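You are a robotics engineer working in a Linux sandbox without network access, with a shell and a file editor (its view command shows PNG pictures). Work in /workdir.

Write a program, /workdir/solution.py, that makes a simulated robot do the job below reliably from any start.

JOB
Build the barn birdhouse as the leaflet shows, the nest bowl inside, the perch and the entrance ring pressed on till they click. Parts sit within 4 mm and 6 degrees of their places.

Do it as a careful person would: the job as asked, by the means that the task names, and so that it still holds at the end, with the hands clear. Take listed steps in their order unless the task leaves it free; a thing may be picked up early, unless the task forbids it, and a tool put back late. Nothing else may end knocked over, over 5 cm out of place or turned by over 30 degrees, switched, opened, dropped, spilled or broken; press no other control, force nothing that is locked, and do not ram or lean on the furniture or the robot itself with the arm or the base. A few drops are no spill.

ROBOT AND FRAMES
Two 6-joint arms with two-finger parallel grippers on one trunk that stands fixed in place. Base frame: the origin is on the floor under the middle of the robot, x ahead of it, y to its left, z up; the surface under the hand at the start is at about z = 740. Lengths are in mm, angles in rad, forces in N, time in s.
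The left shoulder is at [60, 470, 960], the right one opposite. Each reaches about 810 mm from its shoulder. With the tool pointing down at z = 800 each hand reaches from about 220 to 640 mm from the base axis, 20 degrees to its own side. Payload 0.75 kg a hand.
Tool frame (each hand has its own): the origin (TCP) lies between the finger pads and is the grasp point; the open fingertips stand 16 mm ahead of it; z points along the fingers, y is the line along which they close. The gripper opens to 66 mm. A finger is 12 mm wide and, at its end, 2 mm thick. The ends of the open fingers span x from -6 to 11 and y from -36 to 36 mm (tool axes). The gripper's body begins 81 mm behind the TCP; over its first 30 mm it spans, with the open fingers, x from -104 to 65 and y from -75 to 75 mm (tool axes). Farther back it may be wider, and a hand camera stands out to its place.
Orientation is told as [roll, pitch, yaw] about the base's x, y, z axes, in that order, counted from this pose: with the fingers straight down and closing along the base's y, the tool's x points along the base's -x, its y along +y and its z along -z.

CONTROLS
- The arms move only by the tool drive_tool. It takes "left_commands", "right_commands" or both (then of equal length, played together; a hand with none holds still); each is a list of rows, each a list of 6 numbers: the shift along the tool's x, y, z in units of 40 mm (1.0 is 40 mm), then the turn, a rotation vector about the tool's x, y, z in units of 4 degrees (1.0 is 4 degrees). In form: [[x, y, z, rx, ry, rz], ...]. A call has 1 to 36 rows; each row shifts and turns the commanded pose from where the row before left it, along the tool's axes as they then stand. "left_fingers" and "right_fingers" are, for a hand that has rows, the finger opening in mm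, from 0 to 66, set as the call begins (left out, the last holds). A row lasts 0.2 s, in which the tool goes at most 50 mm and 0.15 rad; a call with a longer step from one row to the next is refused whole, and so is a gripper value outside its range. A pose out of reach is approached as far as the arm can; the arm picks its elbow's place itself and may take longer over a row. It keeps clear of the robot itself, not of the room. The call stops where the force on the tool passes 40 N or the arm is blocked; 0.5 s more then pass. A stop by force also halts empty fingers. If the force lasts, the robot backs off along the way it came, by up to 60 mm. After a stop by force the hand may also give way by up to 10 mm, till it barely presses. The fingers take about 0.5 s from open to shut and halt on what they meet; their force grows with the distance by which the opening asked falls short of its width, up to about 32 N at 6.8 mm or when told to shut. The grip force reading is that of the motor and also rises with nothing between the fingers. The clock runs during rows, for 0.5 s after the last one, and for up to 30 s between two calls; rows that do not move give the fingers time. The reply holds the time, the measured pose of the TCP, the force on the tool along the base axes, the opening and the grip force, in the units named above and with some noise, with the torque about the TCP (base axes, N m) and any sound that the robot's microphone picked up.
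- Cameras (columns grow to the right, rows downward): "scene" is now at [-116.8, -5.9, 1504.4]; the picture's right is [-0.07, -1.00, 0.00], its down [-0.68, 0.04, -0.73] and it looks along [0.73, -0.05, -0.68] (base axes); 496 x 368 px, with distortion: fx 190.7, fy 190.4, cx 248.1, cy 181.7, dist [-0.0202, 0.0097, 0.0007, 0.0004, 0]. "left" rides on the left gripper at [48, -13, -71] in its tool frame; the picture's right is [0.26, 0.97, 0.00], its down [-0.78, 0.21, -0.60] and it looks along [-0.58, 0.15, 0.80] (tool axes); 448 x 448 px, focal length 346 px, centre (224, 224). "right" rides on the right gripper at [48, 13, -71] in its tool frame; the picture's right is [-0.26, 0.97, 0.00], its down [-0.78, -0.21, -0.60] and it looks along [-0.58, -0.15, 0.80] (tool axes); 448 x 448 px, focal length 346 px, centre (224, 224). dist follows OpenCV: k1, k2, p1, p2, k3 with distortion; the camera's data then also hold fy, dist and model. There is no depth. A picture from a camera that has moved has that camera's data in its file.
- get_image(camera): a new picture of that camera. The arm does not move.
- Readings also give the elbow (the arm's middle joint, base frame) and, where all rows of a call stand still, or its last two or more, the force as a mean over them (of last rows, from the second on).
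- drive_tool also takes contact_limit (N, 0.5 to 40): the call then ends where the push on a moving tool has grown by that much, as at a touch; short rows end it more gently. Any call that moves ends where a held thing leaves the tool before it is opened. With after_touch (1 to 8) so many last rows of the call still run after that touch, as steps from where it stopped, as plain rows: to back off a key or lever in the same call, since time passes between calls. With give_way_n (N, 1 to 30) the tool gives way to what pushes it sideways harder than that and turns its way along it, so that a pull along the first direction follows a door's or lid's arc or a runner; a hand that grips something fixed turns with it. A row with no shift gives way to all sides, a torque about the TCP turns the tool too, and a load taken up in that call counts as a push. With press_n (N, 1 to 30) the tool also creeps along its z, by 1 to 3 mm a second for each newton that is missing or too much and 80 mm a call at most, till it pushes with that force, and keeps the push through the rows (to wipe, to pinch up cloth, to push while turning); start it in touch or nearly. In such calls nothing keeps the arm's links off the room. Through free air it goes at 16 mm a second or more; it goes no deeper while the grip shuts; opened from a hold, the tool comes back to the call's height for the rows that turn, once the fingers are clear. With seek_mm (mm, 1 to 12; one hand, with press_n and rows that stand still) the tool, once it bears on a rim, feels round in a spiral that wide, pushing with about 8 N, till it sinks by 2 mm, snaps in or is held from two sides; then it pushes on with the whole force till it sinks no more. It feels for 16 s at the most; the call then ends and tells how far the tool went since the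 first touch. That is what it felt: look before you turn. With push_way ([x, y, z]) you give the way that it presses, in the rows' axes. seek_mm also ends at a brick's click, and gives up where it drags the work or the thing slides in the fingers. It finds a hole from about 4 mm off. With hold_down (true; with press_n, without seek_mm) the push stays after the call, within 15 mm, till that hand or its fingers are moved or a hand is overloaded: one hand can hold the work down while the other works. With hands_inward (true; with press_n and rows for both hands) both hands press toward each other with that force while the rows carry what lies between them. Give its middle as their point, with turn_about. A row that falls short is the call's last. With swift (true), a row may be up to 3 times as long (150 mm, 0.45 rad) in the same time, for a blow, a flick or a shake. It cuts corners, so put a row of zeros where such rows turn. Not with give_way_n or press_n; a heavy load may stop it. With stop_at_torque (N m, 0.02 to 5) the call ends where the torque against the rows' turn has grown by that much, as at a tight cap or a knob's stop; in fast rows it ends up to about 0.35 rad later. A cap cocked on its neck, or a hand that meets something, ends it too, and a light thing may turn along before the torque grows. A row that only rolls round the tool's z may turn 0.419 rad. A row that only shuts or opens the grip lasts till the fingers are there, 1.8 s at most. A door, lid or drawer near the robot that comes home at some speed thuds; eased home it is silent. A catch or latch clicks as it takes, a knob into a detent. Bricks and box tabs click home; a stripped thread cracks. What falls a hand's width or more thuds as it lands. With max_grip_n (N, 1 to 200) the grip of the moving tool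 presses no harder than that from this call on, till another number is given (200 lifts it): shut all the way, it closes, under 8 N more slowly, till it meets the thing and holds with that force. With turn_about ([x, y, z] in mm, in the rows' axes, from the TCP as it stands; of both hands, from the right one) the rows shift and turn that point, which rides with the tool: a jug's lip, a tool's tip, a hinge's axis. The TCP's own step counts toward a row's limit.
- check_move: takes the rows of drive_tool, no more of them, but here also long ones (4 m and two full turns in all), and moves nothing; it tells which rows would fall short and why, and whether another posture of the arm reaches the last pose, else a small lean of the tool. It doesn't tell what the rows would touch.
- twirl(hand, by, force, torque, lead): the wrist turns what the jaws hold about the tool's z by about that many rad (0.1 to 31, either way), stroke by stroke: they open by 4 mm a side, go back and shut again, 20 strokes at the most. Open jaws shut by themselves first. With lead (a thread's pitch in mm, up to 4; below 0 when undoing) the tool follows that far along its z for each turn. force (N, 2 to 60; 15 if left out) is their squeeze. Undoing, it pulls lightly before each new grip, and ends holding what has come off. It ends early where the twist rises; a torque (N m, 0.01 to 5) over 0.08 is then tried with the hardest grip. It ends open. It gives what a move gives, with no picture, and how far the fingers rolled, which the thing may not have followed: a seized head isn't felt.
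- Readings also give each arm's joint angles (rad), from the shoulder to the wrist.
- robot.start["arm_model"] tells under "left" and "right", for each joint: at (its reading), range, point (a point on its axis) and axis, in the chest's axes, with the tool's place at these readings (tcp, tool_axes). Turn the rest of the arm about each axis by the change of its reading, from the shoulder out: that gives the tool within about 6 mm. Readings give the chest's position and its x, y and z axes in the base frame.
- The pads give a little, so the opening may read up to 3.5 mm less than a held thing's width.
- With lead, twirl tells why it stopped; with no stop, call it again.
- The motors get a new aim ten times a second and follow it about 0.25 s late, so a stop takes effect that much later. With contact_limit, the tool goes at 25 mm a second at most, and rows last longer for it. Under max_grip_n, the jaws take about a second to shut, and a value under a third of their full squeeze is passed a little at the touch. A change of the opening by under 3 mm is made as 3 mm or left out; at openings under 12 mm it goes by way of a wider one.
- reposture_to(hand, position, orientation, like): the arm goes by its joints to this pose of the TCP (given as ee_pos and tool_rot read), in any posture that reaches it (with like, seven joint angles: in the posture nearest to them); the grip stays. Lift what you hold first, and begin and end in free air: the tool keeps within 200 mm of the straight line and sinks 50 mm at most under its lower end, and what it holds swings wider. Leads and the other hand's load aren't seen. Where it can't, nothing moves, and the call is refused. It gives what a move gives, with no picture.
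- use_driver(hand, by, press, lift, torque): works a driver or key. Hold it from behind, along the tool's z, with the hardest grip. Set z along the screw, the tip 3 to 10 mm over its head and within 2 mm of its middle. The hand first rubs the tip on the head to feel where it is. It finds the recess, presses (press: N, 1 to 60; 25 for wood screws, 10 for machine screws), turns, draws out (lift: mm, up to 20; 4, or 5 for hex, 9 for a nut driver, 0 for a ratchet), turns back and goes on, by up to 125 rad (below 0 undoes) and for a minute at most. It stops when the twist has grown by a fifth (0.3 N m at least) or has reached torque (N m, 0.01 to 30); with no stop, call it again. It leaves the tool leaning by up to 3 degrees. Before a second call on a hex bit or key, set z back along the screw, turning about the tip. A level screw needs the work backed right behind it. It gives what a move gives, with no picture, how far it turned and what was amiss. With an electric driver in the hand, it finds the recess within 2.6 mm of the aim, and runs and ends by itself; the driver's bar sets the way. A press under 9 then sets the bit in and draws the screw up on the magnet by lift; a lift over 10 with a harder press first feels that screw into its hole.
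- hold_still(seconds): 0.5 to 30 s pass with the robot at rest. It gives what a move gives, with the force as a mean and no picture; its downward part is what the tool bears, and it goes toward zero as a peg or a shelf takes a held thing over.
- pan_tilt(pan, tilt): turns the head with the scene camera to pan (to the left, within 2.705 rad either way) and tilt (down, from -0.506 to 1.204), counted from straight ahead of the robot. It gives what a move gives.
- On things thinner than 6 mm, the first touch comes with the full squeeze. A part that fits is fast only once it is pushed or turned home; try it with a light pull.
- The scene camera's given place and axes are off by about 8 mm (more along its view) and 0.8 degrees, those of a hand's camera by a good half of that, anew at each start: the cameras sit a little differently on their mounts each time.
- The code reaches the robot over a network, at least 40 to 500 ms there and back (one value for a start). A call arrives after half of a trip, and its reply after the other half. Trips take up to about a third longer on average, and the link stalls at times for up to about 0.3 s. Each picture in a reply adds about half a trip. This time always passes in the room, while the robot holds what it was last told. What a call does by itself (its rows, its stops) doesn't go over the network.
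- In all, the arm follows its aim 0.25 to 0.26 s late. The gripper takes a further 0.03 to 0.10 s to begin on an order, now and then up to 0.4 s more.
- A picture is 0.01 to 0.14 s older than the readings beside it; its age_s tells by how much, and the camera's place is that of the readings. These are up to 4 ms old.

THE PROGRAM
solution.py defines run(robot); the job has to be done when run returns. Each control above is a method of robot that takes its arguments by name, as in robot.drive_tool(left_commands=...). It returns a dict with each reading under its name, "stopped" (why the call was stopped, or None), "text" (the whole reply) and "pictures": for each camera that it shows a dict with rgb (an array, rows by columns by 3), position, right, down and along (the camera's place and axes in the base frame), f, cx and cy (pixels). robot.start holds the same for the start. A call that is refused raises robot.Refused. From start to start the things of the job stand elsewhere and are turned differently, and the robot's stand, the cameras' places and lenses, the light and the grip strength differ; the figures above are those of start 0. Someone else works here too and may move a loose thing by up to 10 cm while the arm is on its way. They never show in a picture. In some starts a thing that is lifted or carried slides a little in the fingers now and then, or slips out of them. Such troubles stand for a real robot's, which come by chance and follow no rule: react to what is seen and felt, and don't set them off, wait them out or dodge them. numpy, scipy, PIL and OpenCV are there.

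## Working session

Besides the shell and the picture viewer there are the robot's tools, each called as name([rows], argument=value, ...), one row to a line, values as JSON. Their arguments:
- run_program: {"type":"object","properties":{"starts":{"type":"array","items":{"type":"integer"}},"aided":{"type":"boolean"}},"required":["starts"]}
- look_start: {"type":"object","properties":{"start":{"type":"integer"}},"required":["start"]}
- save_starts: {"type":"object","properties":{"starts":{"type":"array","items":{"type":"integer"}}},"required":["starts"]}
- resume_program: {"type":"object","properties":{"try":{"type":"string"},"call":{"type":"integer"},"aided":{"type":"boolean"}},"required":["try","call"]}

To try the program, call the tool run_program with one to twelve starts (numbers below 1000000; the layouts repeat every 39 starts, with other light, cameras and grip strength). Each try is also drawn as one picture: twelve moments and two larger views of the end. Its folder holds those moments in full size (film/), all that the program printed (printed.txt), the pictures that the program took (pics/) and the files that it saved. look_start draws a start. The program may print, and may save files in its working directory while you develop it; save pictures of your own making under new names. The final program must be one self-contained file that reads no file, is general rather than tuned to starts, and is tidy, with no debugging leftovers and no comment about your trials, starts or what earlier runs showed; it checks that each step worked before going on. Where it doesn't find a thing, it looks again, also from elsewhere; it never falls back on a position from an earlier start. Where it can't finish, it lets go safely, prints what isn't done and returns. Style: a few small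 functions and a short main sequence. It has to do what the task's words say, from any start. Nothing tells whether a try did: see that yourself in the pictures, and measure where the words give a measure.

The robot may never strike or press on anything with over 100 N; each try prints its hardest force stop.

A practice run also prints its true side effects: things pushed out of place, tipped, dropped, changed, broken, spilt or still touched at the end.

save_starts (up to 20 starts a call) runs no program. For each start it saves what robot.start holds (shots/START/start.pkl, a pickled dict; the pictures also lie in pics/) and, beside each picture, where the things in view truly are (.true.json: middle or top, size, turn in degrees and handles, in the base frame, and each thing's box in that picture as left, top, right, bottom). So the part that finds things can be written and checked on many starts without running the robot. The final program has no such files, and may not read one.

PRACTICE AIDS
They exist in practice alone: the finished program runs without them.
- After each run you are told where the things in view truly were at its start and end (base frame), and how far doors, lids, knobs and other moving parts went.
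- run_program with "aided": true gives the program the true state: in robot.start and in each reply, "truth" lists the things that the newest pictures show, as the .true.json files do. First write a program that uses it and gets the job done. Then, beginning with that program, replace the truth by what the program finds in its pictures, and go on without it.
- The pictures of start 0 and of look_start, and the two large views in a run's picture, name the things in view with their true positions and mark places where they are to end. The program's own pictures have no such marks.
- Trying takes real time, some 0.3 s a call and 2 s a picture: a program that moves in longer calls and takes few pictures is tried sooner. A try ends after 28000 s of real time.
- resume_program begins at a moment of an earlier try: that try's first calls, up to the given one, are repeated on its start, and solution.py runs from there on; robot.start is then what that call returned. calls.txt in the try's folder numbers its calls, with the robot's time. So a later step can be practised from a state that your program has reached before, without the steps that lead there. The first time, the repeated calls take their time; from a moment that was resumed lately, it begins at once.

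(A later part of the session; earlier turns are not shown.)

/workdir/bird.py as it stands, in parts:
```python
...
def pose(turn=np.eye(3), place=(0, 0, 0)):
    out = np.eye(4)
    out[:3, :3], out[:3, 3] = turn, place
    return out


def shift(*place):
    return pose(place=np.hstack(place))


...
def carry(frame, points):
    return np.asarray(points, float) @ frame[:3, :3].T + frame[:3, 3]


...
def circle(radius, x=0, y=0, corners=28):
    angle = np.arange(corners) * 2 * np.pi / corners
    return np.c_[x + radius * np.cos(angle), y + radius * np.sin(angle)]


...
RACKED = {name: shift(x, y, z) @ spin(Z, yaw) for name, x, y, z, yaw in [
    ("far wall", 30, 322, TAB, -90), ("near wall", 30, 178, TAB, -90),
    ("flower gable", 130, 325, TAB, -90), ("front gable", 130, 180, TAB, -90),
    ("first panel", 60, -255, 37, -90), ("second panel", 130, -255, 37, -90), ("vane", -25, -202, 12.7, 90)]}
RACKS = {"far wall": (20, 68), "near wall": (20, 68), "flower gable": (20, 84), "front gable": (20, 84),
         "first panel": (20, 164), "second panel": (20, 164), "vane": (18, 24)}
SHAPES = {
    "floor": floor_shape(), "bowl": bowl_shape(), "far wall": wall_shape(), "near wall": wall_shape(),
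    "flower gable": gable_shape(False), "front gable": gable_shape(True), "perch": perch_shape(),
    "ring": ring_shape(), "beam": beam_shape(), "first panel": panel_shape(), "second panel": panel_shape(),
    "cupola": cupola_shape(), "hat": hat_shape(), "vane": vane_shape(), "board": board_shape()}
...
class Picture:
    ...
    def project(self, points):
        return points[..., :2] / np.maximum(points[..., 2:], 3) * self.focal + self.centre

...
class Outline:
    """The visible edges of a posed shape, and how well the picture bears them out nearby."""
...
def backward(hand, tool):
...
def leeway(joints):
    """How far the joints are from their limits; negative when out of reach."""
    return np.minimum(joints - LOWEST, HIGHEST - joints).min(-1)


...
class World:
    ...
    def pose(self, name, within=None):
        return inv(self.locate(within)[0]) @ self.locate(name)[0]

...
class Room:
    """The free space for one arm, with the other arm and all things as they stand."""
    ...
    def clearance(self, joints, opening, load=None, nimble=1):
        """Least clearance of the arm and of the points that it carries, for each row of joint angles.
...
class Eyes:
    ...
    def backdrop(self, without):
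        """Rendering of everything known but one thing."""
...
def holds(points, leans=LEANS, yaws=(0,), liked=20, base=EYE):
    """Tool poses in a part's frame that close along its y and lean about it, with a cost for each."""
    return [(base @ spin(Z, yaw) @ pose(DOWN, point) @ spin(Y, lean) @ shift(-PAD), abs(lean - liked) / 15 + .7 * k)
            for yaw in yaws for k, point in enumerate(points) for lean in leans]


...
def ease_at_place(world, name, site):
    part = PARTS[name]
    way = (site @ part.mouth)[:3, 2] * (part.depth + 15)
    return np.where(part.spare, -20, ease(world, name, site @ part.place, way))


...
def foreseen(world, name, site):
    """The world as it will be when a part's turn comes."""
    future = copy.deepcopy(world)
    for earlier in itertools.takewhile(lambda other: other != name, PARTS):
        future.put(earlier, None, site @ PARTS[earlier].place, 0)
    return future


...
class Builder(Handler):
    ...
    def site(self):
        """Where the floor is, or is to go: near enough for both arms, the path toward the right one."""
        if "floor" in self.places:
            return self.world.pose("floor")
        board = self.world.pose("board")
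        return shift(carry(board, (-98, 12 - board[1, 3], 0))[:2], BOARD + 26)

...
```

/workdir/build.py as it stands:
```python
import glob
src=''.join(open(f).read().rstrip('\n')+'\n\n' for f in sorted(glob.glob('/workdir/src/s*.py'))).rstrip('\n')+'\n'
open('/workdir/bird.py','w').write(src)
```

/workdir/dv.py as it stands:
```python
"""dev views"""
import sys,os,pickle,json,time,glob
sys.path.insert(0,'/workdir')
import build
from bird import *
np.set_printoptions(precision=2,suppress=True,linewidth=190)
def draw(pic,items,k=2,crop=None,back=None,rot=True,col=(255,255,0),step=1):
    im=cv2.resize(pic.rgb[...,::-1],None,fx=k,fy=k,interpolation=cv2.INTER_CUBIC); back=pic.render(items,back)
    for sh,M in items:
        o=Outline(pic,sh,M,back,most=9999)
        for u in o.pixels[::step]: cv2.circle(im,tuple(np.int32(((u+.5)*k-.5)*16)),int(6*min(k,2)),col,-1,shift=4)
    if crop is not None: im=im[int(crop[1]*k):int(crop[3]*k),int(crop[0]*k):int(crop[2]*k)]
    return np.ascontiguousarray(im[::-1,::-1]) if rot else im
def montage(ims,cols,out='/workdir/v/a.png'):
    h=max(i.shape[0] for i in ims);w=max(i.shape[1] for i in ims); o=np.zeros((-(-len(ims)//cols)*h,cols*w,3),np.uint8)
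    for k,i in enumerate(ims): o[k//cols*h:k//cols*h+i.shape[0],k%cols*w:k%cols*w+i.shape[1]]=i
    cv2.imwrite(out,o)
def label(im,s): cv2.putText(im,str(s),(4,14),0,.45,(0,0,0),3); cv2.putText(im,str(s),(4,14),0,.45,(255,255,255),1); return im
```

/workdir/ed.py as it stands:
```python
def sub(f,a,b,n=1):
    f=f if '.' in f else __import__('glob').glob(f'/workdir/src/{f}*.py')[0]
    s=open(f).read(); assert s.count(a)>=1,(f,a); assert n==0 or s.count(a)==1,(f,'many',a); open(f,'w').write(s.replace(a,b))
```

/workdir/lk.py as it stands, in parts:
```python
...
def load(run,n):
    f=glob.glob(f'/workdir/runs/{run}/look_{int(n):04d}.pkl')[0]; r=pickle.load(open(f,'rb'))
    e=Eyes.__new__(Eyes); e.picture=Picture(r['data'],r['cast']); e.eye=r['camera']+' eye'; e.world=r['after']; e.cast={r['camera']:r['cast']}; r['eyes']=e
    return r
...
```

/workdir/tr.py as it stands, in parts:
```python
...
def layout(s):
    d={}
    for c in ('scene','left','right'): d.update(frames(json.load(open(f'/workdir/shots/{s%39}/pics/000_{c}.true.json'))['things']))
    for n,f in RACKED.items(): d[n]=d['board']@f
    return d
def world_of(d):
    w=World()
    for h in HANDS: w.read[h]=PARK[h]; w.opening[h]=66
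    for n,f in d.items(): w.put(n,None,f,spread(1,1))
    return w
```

```bash
cd /workdir; nproc; free -g; df -h . | tail -1; for d in runs/019_* runs/020_* runs/028_*; do echo $d $(stat -c '%y' $d/look_* | sort | head -1 | cut -c12-19) $(stat -c '%y' $d/look_* | sort | tail -1 | cut -c12-19) looks $(ls $d/look_* | wc -l) $(tail -1 $d/calls.txt | cut -c1-60); done; cat ev.sh lg.sh; ./ev.sh 028_start3 0 600 | cut -c1-150 | head -220
```

```text
2
               total        used        free      shared  buff/cache   available
Mem:               3           0           3           0           0           3
Swap:              0           0           0
/dev/vda        252G  4.5G   77G   6% /
runs/019_start0 07:09:59 07:15:59 looks 34 102 299.6 s get_image
runs/019_start16 07:10:00 07:22:33 looks 64 196 636.5 s get_image
runs/019_start2 07:10:01 07:33:20 looks 102 319 688.0 s get_image
runs/019_start33 07:10:00 07:33:56 looks 108 311 769.5 s get_image
runs/020_start0 07:43:28 08:35:30 looks 276 717 1399.1 s drive_tool
runs/020_start16 07:43:26 07:58:04 looks 81 231 501.0 s get_image
runs/020_start2 07:43:25 07:58:12 looks 99 282 505.1 s drive_tool
runs/020_start33 07:43:29 08:22:52 looks 215 550 1210.7 s drive_tool
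runs/028_start1 10:12:12 10:35:52 looks 109 351 819.0 s drive_tool
runs/028_start3 10:12:08 10:46:49 looks 170 523 1203.4 s drive_tool
#!/bin/bash
# ev.sh run from to: events only
X='\] \+[lrs] \|settle\|sight\|hover\|slide\|in hand\|checkpoint\|^ \|^Trace' ./lg.sh $1 ${2:-0} ${3:-9999} | cut -c1-${C:-120}
#!/bin/bash
# lg.sh run from to : log without rack measurements
awk -v a=${2:-0} -v b=${3:-99999} '{ if (match($0,/^\[[0-9]+/)) n=substr($0,2,RLENGTH-1)+0; if (n>=a && n<=b) print }' /workdir/runs/$1/log.txt | cut -c1-${W:-200} | grep -v "${X:-zzzz}" | sed -e 's/  */ /g'
[50 181s] plan floor right 7.9 z [ 0. 0. -1.]
[50 181s] relay beam left 10.047954183467784 [418.91 181.01 750.24]
[57 194s] gripped beam 12.9 [ 0.17 -0.27 0.33 -0. 0.14 -0.04]
[64 206s] set down [-0.8 -1.53 -2.44 -0.33 -0.02 -0.42]
[67 211s] plan floor right 7.9 z [ 0. 0. -1.]
[76 234s] entered [-0.42 0.15 -0.79 -0.23 0.08 0.12]
[77 236s] gripped floor 26.9 [-0.82 0.8 -0.39 -0.39 -0.03 0.13]
[86 267s] set down [ 1.66 0.48 -0.27 -0.05 0.08 0.15]
[89 271s] plan bowl right 2.9 z [ 0.66 0.24 -0.71]
[101 298s] gripped bowl 50.2 [ 2.04 -0.07 -0.28 -0.12 -0.32 -0.31]
[121 333s] off bowl 1.5 0.0
[121 333s] plan far wall left 10.7 z [ 0.64 -0. -0.77]
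[129 354s] gripped far wall 6.9 [ 0.78 -0.36 -0.32 0.07 0.3 0.03]
[156 398s] off far wall 0.7 0.2
[156 398s] plan near wall left 10.7 z [ 0.64 -0. -0.77]
[164 416s] gripped near wall 6.9 [ 0.67 -0.3 -1.95 0.1 -0.02 0.2 ]
[194 470s] off near wall 0.6 0.1
[194 470s] plan flower gable left 7.0 z [ 0.77 -0. -0.64]
[202 491s] gripped flower gable 7.2 [ 0.99 0.52 -0.16 -0.16 0.01 0.04]
[227 542s] off flower gable 0.6 0.3
[227 542s] plan front gable left 2.9 z [ 0.77 -0. -0.64]
[237 571s] gripped front gable 7.3 [ 1.05 0.01 -0.53 -0.12 -0.23 -0.19]
[271 646s] off front gable 0.3 0.1
[275 663s] orient perch -0.7773747465640772 3.0442338 4.0123763
[275 663s] plan perch right -0.3 z [ 0.15 -0.55 -0.82]
[275 663s] relay perch right 6.668666483454734 [ 579.99 -393.32 750.17]
[286 691s] gripped perch 11.6 [ 1.12 -0.47 -0.21 0.09 0.36 0.01]
[293 709s] set down [-0.76 -1.31 -0.46 -0.13 0.27 0.1 ]
[296 713s] plan perch right 8.8 z [ 0.67 0. -0.74]
[299 725s] TROUBLE the perch is not where it was
[303 741s] orient perch -0.8930218718706588 4.245304 4.256407
[303 741s] plan perch right 2.6 z [ 0.76 -0.2 -0.62]
[316 767s] gripped perch 11.6 [ 1.31 3.4 -1. -0.39 0.22 0.23]
[339 810s] off perch 2.5 4.9
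[339 810s] pinching (7.0, 0, 'right')
[348 839s] !! drive_tool None snap time: 839.3 | left_ee_pos: [256.3, 423.3, 1063.2] | left_tool_rot: [0.01, -0.232, -0.
[348 839s] clinch right [ 0.26 -0. -0.97] 43.0 snap 33.1 [ 0.24 -0.06 0.1 0.19 0.38 -0.21]
[350 844s] off perch 2.5 4.9
[350 844s] plan ring right 10.4 z [ 0.24 0.24 -0.94]
[358 861s] gripped ring 46.8 [-0.78 1.38 0.96 -0.47 -0.1 -0.03]
[371 891s] pinching (np.float64(-1.031515024297517), 0, 'left')
[378 910s] !! drive_tool None snap time: 910.3 | left_ee_pos: [386.9, -54.2, 890.6] | left_tool_rot: [-0.003, -0.632, -0
[378 910s] clinch left [ 0.57 0. -0.82] 19.2 snap 33.3 [-0.66 0.61 -0.3 0.04 -0.26 -0.1 ]
[383 918s] off ring 0.9 0.2
[383 918s] plan beam left 8.7 z [-0. -0.34 -0.94]
[391 943s] gripped beam 12.9 [ 1.32 0.08 -0.34 0.12 0.09 0.26]
[445 1036s] lean -0.4 [np.float64(54.2), np.float64(-55.2)]
[449 1043s] off beam 1.1 0.8
[449 1043s] plan first panel right 2.3 z [-0.77 0. -0.64]
[457 1063s] gripped first panel 6.8 [ 0.29 -0.21 0.59 0.28 0.31 0.23]
[488 1117s] lean -0.4 [np.float64(54.2), np.float64(-54.5)]
[492 1124s] off first panel 1.4 0.4
[492 1124s] plan second panel right 2.2 z [-0.77 0. -0.64]
[500 1152s] TROUBLE the floor is not to be seen
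[500 1152s] plan second panel right 2.2 z [-0.77 0. -0.64]
[507 1166s] TROUBLE the floor is not to be seen
[507 1166s] plan second panel right 2.2 z [-0.77 0. -0.64]
[515 1182s] TROUBLE the floor is not to be seen
[515 1182s] plan second panel right 2.2 z [-0.77 0. -0.64]
[522 1196s] TROUBLE the floor is not to be seen
[522 1196s] Traceback (most recent call last):
bird.Trouble: the floor is not to be seen
```

```bash
cd /workdir; ./lg.sh 028_start3 492 507 | cut -c1-170; sed -n '/^49[2-9] /p;/^500 /p' runs/028_start3/moves.txt | cut -c1-150; ls runs/028_start3/look_049* runs/028_start3/look_050*; cat plan39.py tr.py
```

```text
[492 1124s] r floor: NO q0.23 f0.03 n15 s0.7 d0.3/0.0
[492 1124s] r flower gable: NO q0.00 f0.00 n0 s0.0 d0.0/0.0
[492 1124s] r front gable: ok q0.43 f0.63 n235 s1.3 d0.1/0.2
[492 1124s] r far wall: NO q0.00 f0.00 n0 s0.0 d0.0/0.0
[492 1124s] r perch: NO q0.36 f0.59 n18 s0.4 d0.4/0.3
[492 1124s] r ring: ok q0.57 f0.61 n170 s0.8 d0.5/0.1
[492 1124s] r first panel: ok q0.59 f0.80 n162 s1.5 d0.2/0.4
[492 1124s] sight [ 1.42 -0.49 -10.94 -0.33 0.28 0.03] 10.6
[492 1124s] off first panel 1.4 0.4
[492 1124s] == checkpoint first panel
[492 1124s] plan second panel right 2.2 z [-0.77 0. -0.64]
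[497 1146s] settle 1 [ 0.33 0.24 0.23 -0.01 -0.07 -0.11] -1.2
[500 1152s] TROUBLE the floor is not to be seen
[500 1152s] plan second panel right 2.2 z [-0.77 0. -0.64]
[504 1160s] settle 1 [ 0.03 0.27 -0.85 -0.96 0.28 0.06] -9.6
[507 1166s] TROUBLE the floor is not to be seen
[507 1166s] plan second panel right 2.2 z [-0.77 0. -0.64]
493 1132.7 drive_tool left 24 [ 260.5  421.4 1063.1] F [ 5. -1.  4.] w 65.8 q [-0.25, -0.47, 1.958, 0.013, 1.422, 0.004]
494 1140.9 drive_tool right 36 [ 561.1 -365.4  806. ] F [-11.   0.   2.] w 41.8 q [0.062, 0.922, 1.184, 0.437, 1.054, 1.448]
496 1144.0 drive_tool right 8 [ 562.5 -351.   765.9] F [-11.  -1.   4.] w 41.8 q [0.093, 1.002, 1.181, 0.452, 0.965, 1.432]
497 1145.8 drive_tool right 5 [ 560.8 -351.2  764.7] F [7. 0. 0.] w 41.8 q [0.094, 1.002, 1.186, 0.45, 0.965, 1.44]
498 1147.4 drive_tool right 4 [ 561.  -351.2  764.5] F [ 4. -2.  1.] w 23.8 q [0.094, 1.002, 1.187, 0.45, 0.962, 1.439]
499 1149.1 drive_tool right 4 [ 561.  -350.8  764.8] F [-1.  0.  0.] w 41.8 q [0.094, 1.002, 1.186, 0.453, 0.963, 1.435]
500 1151.5 drive_tool right 8 [ 558.4 -366.2  799.7] F [-1. -0. -4.] w 41.8 q [0.063, 0.933, 1.186, 0.428, 1.053, 1.448]
runs/028_start3/look_0491.pkl
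runs/028_start3/look_0492.pkl
runs/028_start3/look_0495.pkl
runs/028_start3/look_0502.pkl
runs/028_start3/look_0509.pkl
from tr import *
def desc(m):
    G=m.grasp; return f"{m.ease:.0f}{m.hand[0]}"
def st(F): return f"({F[0,3]:.0f},{F[1,3]:.0f},{np.degrees(np.arctan2(F[1,0],F[0,0])):.0f})"
for s in map(int,sys.argv[1:]):
  t0=time.time(); d=layout(s); w=world_of(d); b=d['board']; site=shift(b[0,3]-98,12,772); o=[]
  try:
    for n in SMALL:
        if n not in d: continue
        fut=foreseen(w,n,site); near=distances(carry(d[n],HULLS[n]),(inv(np.array([site@shift(0,-10,0)])),np.array([[80,90,100.]])),False).min()
        if near<12 or near<60 and mounting(fut,n,site).ease<2:
            m,F=relay(w,n,site); w.put(n,None,F,0); o.append(f"[{n} {near:.0f} {desc(m)} {st(F)}]")
    for n in PARTS:
        if n not in d: w.put(n,None,site@PARTS[n].place,0); continue
        for k in range(4):
            m=mounting(w,n,site)
            if m.ease>1: break
            if n in RACKED: break
            m,F=relay(w,n,site); w.put(n,None,F,0); o.append(f"[{n} {desc(m)} {st(F)}]")
        if m.ease<5: o.append(f"{n[:5]} {desc(m)}"+('!!!' if m.ease<=1 else ''))
        w.put(n,None,site@PARTS[n].place,0)
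  except Trouble as e: o.append('!!!'+str(e))
  print(s,' '.join(o),f'{time.time()-t0:.0f}s',flush=True)
"""truth layouts as frames"""
from dv import *
ab={'birdhouse floor':'floor','nest bowl':'bowl','ridge beam':'beam','wooden cupola':'cupola','cupola roof':'hat','entrance ring':'ring','wooden perch':'perch','birdhouse project board':'board'}
def frames(things):
    out={}
    for x in things:
        n=ab.get(x['name']); c=np.array(x['centre']); R=spin(Z,x['yaw'])
        if n=='board': out[n]=shift(c[:2],746)@spin(Z,x['yaw']+90)
        elif n=='floor': out[n]=shift(c)@R@shift(0,10,13)
        elif n=='perch': out[n]=shift(c[:2],752.5)@R@spin(X,90)
        elif n=='beam': out[n]=shift(c)@R@(spin(Y,90) if x['tilt']>45 else EYE)@shift(0,0,-15.5)
        elif n: out[n]=shift(c)@R@shift(0,0,{'bowl':-17,'cupola':-17.5,'hat':-11.75,'ring':0}[n])
    return out
def layout(s):
    d={}
    for c in ('scene','left','right'): d.update(frames(json.load(open(f'/workdir/shots/{s%39}/pics/000_{c}.true.json'))['things']))
    for n,f in RACKED.items(): d[n]=d['board']@f
    return d
def world_of(d):
    w=World()
    for h in HANDS: w.read[h]=PARK[h]; w.opening[h]=66
    for n,f in d.items(): w.put(n,None,f,spread(1,1))
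    return w
```

```bash
cd /workdir; cat lk.py | head -40; python lk.py 028_start3 495 495@board c=2; grep -h -A8 -i '"name": ".*rack' shots/0/pics/000_scene.true.json | tr -d '\n ' | cut -c1-900
```

```text
"""lk.py run n[@name or @x0,y0,x1,y1] ... : overlays"""
from dv import *
def load(run,n):
    f=glob.glob(f'/workdir/runs/{run}/look_{int(n):04d}.pkl')[0]; r=pickle.load(open(f,'rb'))
    e=Eyes.__new__(Eyes); e.picture=Picture(r['data'],r['cast']); e.eye=r['camera']+' eye'; e.world=r['after']; e.cast={r['camera']:r['cast']}; r['eyes']=e
    return r
def show(r,k=1,name=None,crop=None,plain=False,which='after',size=440):
    e=r['eyes']; e.world=w=r[which]; pic=e.picture
    if name:
        M=[f[1] for f in r['fits'] if f[0]==name]; M=M[-1] if M else w.pose(name,e.eye)
        u=pic.project(carry(M,HULLS[name])).clip(0,448); c=(u.min(0)+u.max(0))/2; h=min(224,max((u.max(0)-u.min(0)).max()/2+10,20)); c=c.clip(h,448-h); crop=(*(c-h),*(c+h))
    if crop is not None: k=size/max(crop[2]-crop[0],crop[3]-crop[1])
    im=cv2.resize(pic.rgb[...,::-1],None,fx=k,fy=k,interpolation=cv2.INTER_CUBIC)
    fits={f[0]:f for f in r['fits']}
    for n in [] if plain else w.known():
        if n=='board': continue
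        M=fits[n][1] if n in fits else w.pose(n,e.eye); col=(255,255,0) if n in fits and fits[n][2] else (255,0,255) if n in fits else (255,128,0)
        for u in Outline(pic,SHAPES[n],M,e.backdrop(n),most=9999).pixels: cv2.circle(im,tuple(np.int32(((u+.5)*k-.5)*16)),int(5*min(k,2.5)),col,-1,shift=4)
    if crop is not None: im=im[int(crop[1]*k):int(crop[3]*k),int(crop[0]*k):int(crop[2]*k)]
    return label(np.ascontiguousarray(im if r['camera']=='scene' else im[::-1,::-1]),f"{r['n']} {r['camera']}")
if __name__=='__main__':
    run=sys.argv[1]; ims=[]; cols=3
    for a in sys.argv[2:]:
        if '_start' in a: run=a; continue
        if a.startswith('c='): cols=int(a[2:]); continue
        plain=a.endswith('!'); a=a.rstrip('!'); n,_,c=a.partition('@'); r=load(run,n)
        ims.append(show(r,plain=plain,name=c.replace('_',' ') if c and ',' not in c else None,crop=[float(v) for v in c.split(',')] if ',' in c else None))
    montage(ims,min(cols,len(ims)))Traceback (most recent call last):
  File "/workdir/lk.py", line 27, in <module>
    ims.append(show(r,plain=plain,name=c.replace('_',' ') if c and ',' not in c else None,crop=[float(v) for v in c.split(',')] if ',' in c else None))
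               ~~~~^^^^^^^^^^^^^^^^^^^^^^^^^^^^^^^^^^^^^^^^^^^^^^^^^^^^^^^^^^^^^^^^^^^^^^^^^^^^^^^^^^^^^^^^^^^^^^^^^^^^^^^^^^^^^^^^^^^^^^^^^^^^^^^^^^^
  File "/workdir/lk.py", line 11, in show
    u=pic.project(carry(M,HULLS[name])).clip(0,448); c=(u.min(0)+u.max(0))/2; h=min(224,max((u.max(0)-u.min(0)).max()/2+10,20)); c=c.clip(h,448-h); crop=(*(c-h),*(c+h))
                          ~~~~~^^^^^^
KeyError: 'board'
```

View /workdir/v/a.png

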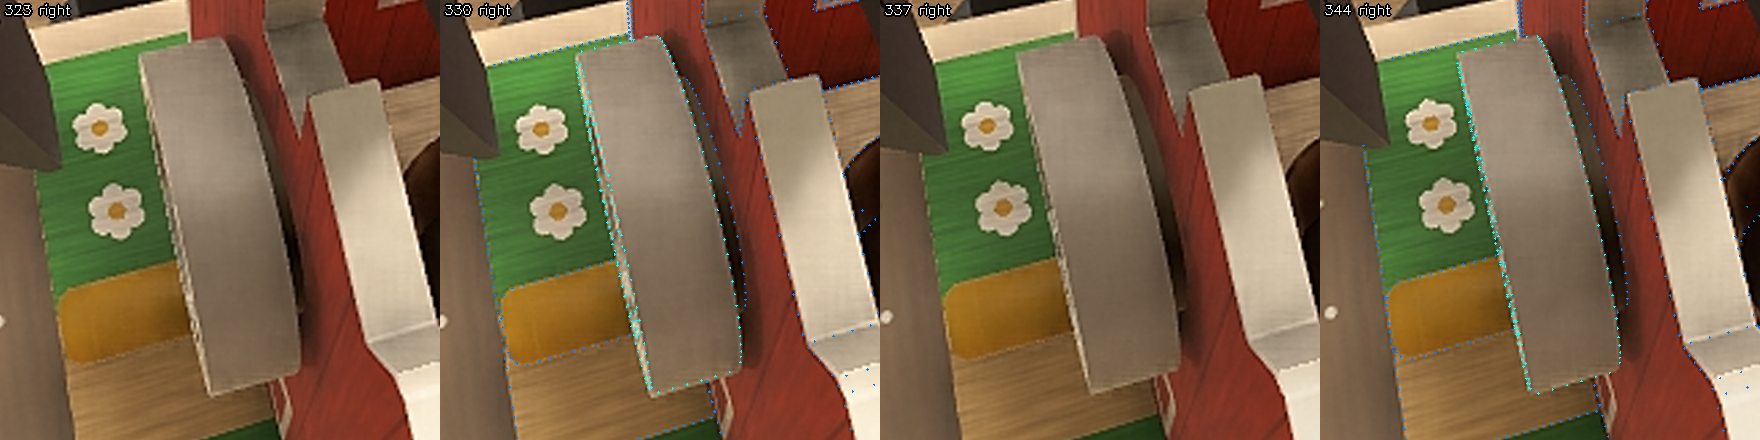

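```bash
cd /workdir; cat > t9.py <<'E'
from lk import *
r=load('028_start3',495); e=r['eyes']; w=e.world; pic=e.picture
im=cv2.resize(pic.rgb[...,::-1],None,fx=2,fy=2,interpolation=cv2.INTER_CUBIC)
M=w.pose('board',e.eye)
for u in Outline(pic,SHAPES['board'],M,e.backdrop('board'),most=9999).pixels: cv2.circle(im,tuple(np.int32(((u+.5)*2-.5)*16)),12,(255,255,0),-1,shift=4)
cv2.imwrite('v/a.png',im[::-1,::-1])
E
python t9.py
```

```text
(no output)
```

View /workdir/v/a.png

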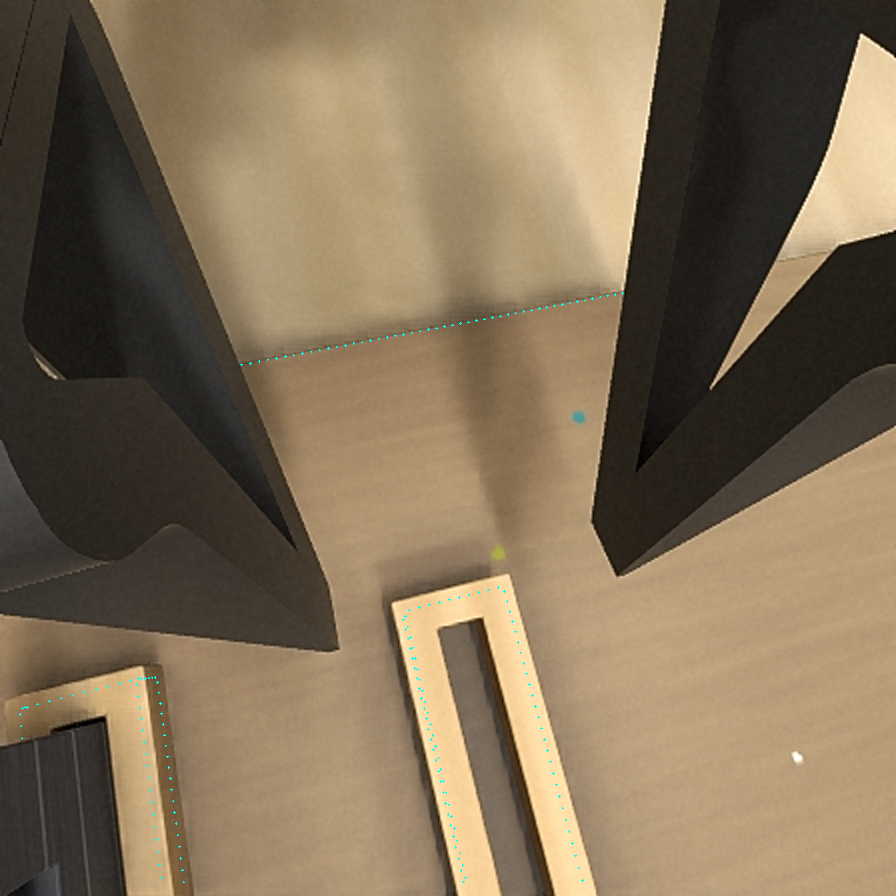

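```bash
cd /workdir; cp -r src src_c6; python - <<'E'
from ed import sub
sub('s2','''RACKS = {"far wall": (20, 68), "near wall": (20, 68), "flower gable": (20, 84), "front gable": (20, 84),
         "first panel": (20, 164), "second panel": (20, 164), "vane": (18, 24)}''','''RACKS = {"far wall": (25, 73), "near wall": (25, 73), "flower gable": (25, 89), "front gable": (25, 89),
         "first panel": (25, 169), "second panel": (25, 169), "vane": (23, 29)}''')
E
python build.py; cat > t9.py <<'E'
from lk import *
ims=[]
def best(names,lo,hi):
    out=[]
    for f in sorted(glob.glob('runs/028_start3/look_*.pkl')):
        n=int(f[-8:-4])
        if not lo<=n<=hi: continue
        r=pickle.load(open(f,'rb')); w=r['after']; 
        if r['camera']=='scene': continue
        p=carry(w.pose('board',r['camera']+' eye'),np.r_[RACKED[names][:2,3],12])
        if p[2]>30 and np.abs(p[:2]/p[2]).max()<.45: out.append((p[2],n))
    return sorted(out)[:1]
for name,lo,hi in (('near wall',170,500),('flower gable',210,500),('vane',0,500),('first panel',460,520)):
  for d,n in best(name,lo,hi):
    r=load('028_start3',n); e=r['eyes']; w=e.world; pic=e.picture
    M=w.pose('board',e.eye); u=pic.project(carry(M,np.r_[RACKED[name][:2,3],12])); h=min(200,346*(RACKS[name][1]*.6+10)/d); k=220/h
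    im=cv2.resize(pic.rgb[...,::-1],None,fx=k,fy=k,interpolation=cv2.INTER_CUBIC)
    for q in Outline(pic,SHAPES['board'],M,e.backdrop('board'),most=9999).pixels: cv2.circle(im,tuple(np.int32(((q+.5)*k-.5)*16)),12,(255,255,0),-1,shift=4)
    u=(u.clip(h,448-h)*k).astype(int); ims.append(label(np.ascontiguousarray(im[max(0,u[1]-220):u[1]+220,max(0,u[0]-220):u[0]+220]),f'{n} {name}'))
montage(ims,4)
E
python t9.py
```

```text
(no output)
```

View /workdir/v/a.png

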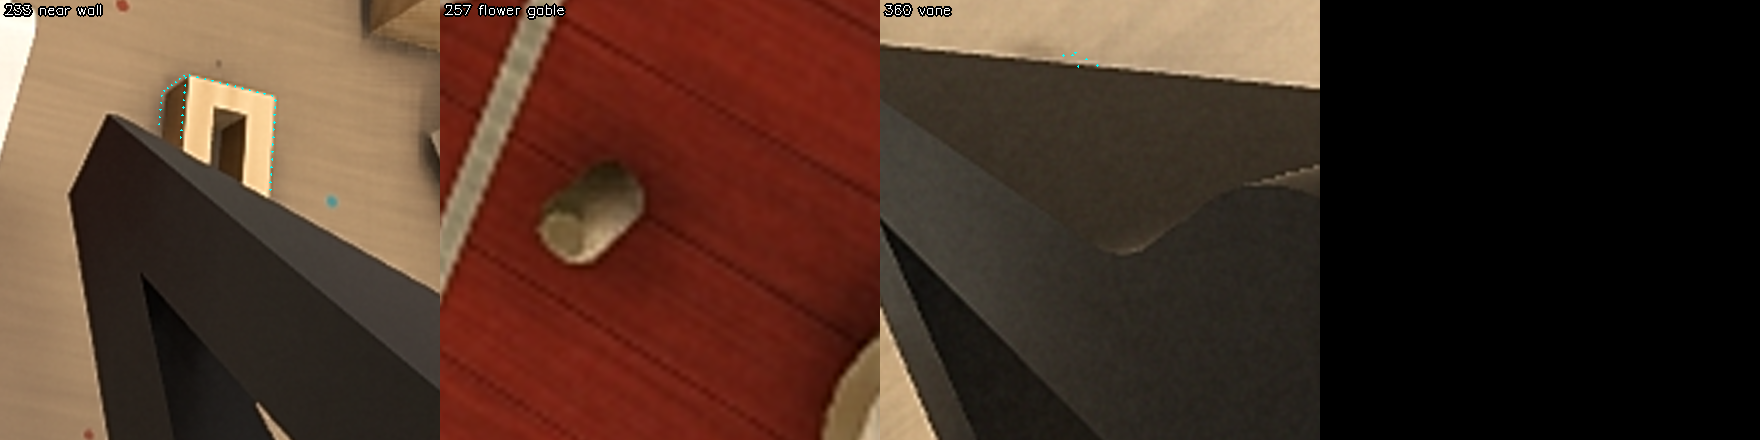

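```bash
cd /workdir; ./lg.sh 028_start3 286 317 | cut -c1-130 | grep -v 'settle'; python lk.py 028_start3 296@perch 299 299@perch 303@perch c=4
```

```text
[286 691s] gripped perch 11.6 [ 1.12 -0.47 -0.21 0.09 0.36 0.01]
[288 694s] r perch: ok q0.57 f0.74 n51 s0.6 d1.3/0.4
[288 694s] in hand perch 11.6 [-1.11 0.08 -0.61 0.33 -0.13 0.04]
[290 702s] r perch: ok q0.50 f0.41 n51 s0.3 d0.0/0.5
[293 709s] set down [-0.76 -1.31 -0.46 -0.13 0.27 0.1 ]
[296 713s] r perch: ok q0.61 f0.84 n47 s1.6 d1.7/0.6
[296 713s] plan perch right 8.8 z [ 0.67 0. -0.74]
[299 725s] r perch: NO q0.02 f0.11 n99 s0.3 d0.2/0.0
[299 725s] TROUBLE the perch is not where it was
[301 733s] r ring: ok q0.57 f0.55 n265 s0.9 d0.2/0.1
[301 733s] r first panel: ok q0.54 f0.69 n161 s0.2 d0.0/0.0
[301 733s] r spot perch: [ 529. -371. 752.] yaw 28 (1.0s)
[303 741s] r perch: ok q0.54 f0.75 n106 s1.4 d0.2/1.5
[303 741s] orient perch -0.8930218718706588 4.245304 4.256407
[303 741s] plan perch right 2.6 z [ 0.76 -0.2 -0.62]
[305 749s] r perch: ok q0.67 f0.84 n67 s1.3 d0.8/0.7
[307 752s] r perch: ok q0.63 f0.84 n61 s0.6 d0.1/0.2
[316 767s] gripped perch 11.6 [ 1.31 3.4 -1. -0.39 0.22 0.23]
```

View /workdir/v/a.png

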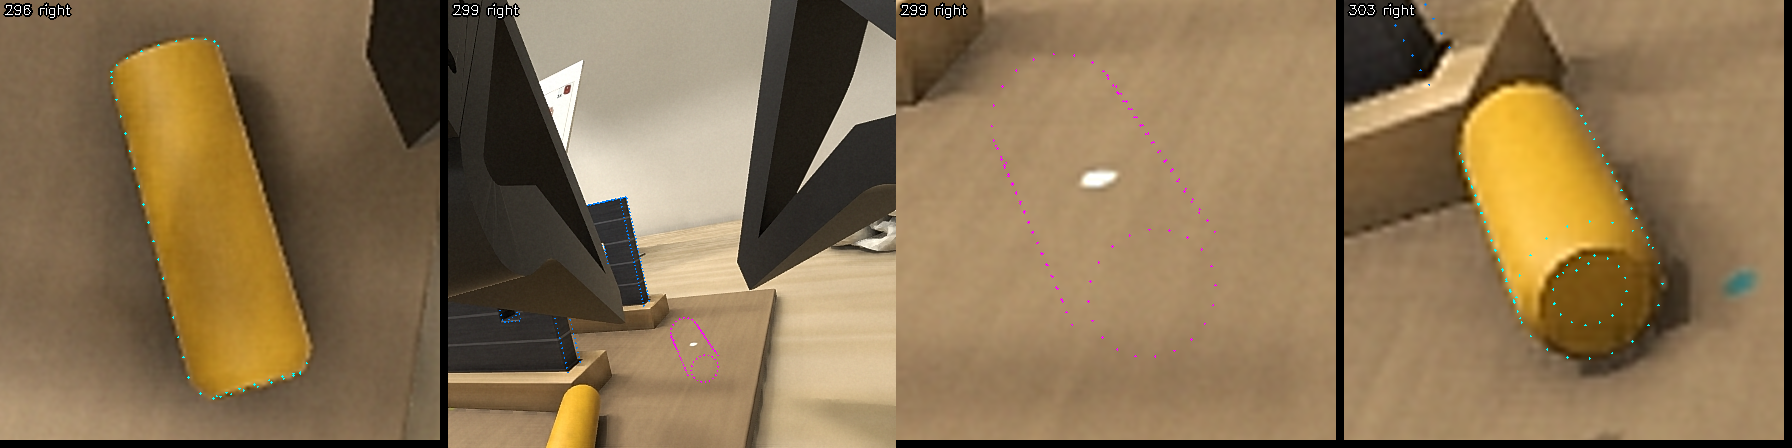

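```bash
cd /workdir; cat > t9.py <<'E'
from tr import *
for s in (0,3,32):
    d=layout(s); w=world_of(d); site=shift(d['board'][0,3]-98,12,772); f=foreseen(w,'ring',site); part=PARTS['ring']
    e=ease_at_place(f,'ring',site)[1]
    print('site',site[0,3])
    for li,gi in zip(*np.nonzero(e>3)):
        T=part.place@part.alike[li]@part.grasps[gi]
        if not(-.55<T[0,0]<.3 and T[2,0]>.6): continue
        q=backward('right',site@T); f.opening['right']=47; room=Room(f,'left',['ring'],q); out=[]
        for lean in range(10,66,10):
            best=-99
            for g,c in holds([(0,0,0)],[lean],(0,180),0,shift(0,-61,HOLE))+holds([(0,0,0)],[-lean],(0,180),0,shift(0,-61,HOLE)):
                if g[0,2]<0: continue
                g=g@shift(0,0,-21); j=backward('left',[site@g@shift(0,0,-b) for b in range(0,61,10)])
                best=max(best,min(leeway(j).min()*30,room.clearance(j,42).min()*2))
            out.append(round(best))
        print('  x',T[:3,0].round(2),'z',T[:3,2].round(2),'ease',e[li,gi].round(),out)
E
python t9.py
```

```text
site 352.0
  x [0.18 0.71 0.68] z [-0.18  0.71 -0.68] ease 9.0 [-26, -37, -37, -22, -3, -6]
  x [0.21 0.57 0.79] z [-0.15  0.82 -0.55] ease 9.0 [-21, -10, -11, -9, -6, -3]
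  x [0.24 0.34 0.91] z [-0.09  0.94 -0.33] ease 10.0 [-6, -3, -3, -3, -2, -4]
  x [0.   0.71 0.71] z [-0.    0.71 -0.71] ease 9.0 [-34, -27, -33, -38, -33, -20]
  x [0.   0.57 0.82] z [-0.    0.82 -0.57] ease 9.0 [-20, -23, -8, -10, -10, -7]
  x [0.   0.34 0.94] z [-0.    0.94 -0.34] ease 10.0 [-6, 4, 0, -4, -3, -2]
  x [-0.18  0.71  0.68] z [ 0.18  0.71 -0.68] ease 8.0 [-33, -33, -36, -26, -37, -37]
  x [-0.21  0.57  0.79] z [ 0.15  0.82 -0.55] ease 9.0 [-25, -25, -22, -21, -10, -12]
  x [-0.24  0.34  0.91] z [ 0.09  0.94 -0.33] ease 10.0 [-6, 4, 7, 4, -3, -5]
  x [-0.41  0.57  0.71] z [ 0.29  0.82 -0.5 ] ease 8.0 [-23, -20, -28, -20, -23, -28]
  x [-0.47  0.34  0.81] z [ 0.17  0.94 -0.3 ] ease 9.0 [-6, 4, 3, 6, 7, 0]
site 402.0
  x [0.18 0.71 0.68] z [-0.18  0.71 -0.68] ease 9.0 [-22, -37, -37, -22, -3, -6]
  x [0.21 0.57 0.79] z [-0.15  0.82 -0.55] ease 9.0 [-15, -10, -11, -9, -6, -3]
  x [0.24 0.34 0.91] z [-0.09  0.94 -0.33] ease 10.0 [-14, -4, -3, -3, -2, -4]
  x [0.   0.71 0.71] z [-0.    0.71 -0.71] ease 9.0 [-37, -27, -33, -38, -33, -8]
  x [0.   0.57 0.82] z [-0.    0.82 -0.57] ease 9.0 [-25, -23, -8, -10, -10, -7]
  x [0.   0.34 0.94] z [-0.    0.94 -0.34] ease 10.0 [-14, -4, 0, -4, -3, -2]
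  x [-0.18  0.71  0.68] z [ 0.18  0.71 -0.68] ease 9.0 [-38, -33, -36, -26, -37, -37]
  x [-0.21  0.57  0.79] z [ 0.15  0.82 -0.55] ease 9.0 [-25, -25, -22, -21, -10, -11]
  x [-0.24  0.34  0.91] z [ 0.09  0.94 -0.33] ease 10.0 [-14, -4, 5, 4, -3, -5]
  x [-0.35  0.71  0.61] z [ 0.35  0.71 -0.61] ease 3.0 [-33, -34, -36, -34, -27, -33]
  x [-0.41  0.57  0.71] z [ 0.29  0.82 -0.5 ] ease 8.0 [-22, -20, -28, -20, -23, -8]
  x [-0.47  0.34  0.81] z [ 0.17  0.94 -0.3 ] ease 10.0 [-14, -4, 3, 6, 7, 0]
site 447.0
  x [0.18 0.71 0.68] z [-0.18  0.71 -0.68] ease 9.0 [-14, -30, -37, -22, -3, -6]
  x [0.21 0.57 0.79] z [-0.15  0.82 -0.55] ease 9.0 [-14, -14, -11, -9, -6, -3]
  x [0.24 0.34 0.91] z [-0.09  0.94 -0.33] ease 10.0 [-14, -14, -3, -3, -2, -4]
  x [0.   0.71 0.71] z [-0.    0.71 -0.71] ease 9.0 [-35, -23, -33, -38, -33, -8]
  x [0.   0.57 0.82] z [-0.    0.82 -0.57] ease 9.0 [-22, -21, -8, -10, -10, -7]
  x [0.   0.34 0.94] z [-0.    0.94 -0.34] ease 10.0 [-14, -14, -3, -4, -3, -2]
  x [-0.18  0.71  0.68] z [ 0.18  0.71 -0.68] ease 9.0 [-34, -35, -36, -26, -37, -37]
  x [-0.21  0.57  0.79] z [ 0.15  0.82 -0.55] ease 9.0 [-18, -22, -22, -21, -10, -11]
  x [-0.24  0.34  0.91] z [ 0.09  0.94 -0.33] ease 10.0 [-14, -14, -1, 4, -3, -5]
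  x [-0.35  0.71  0.61] z [ 0.35  0.71 -0.61] ease 5.0 [-36, -34, -36, -34, -27, -33]
  x [-0.41  0.57  0.71] z [ 0.29  0.82 -0.5 ] ease 9.0 [-19, -22, -28, -20, -23, -8]
  x [-0.47  0.34  0.81] z [ 0.17  0.94 -0.3 ] ease 10.0 [-14, -14, -1, 5, 7, 0]
```

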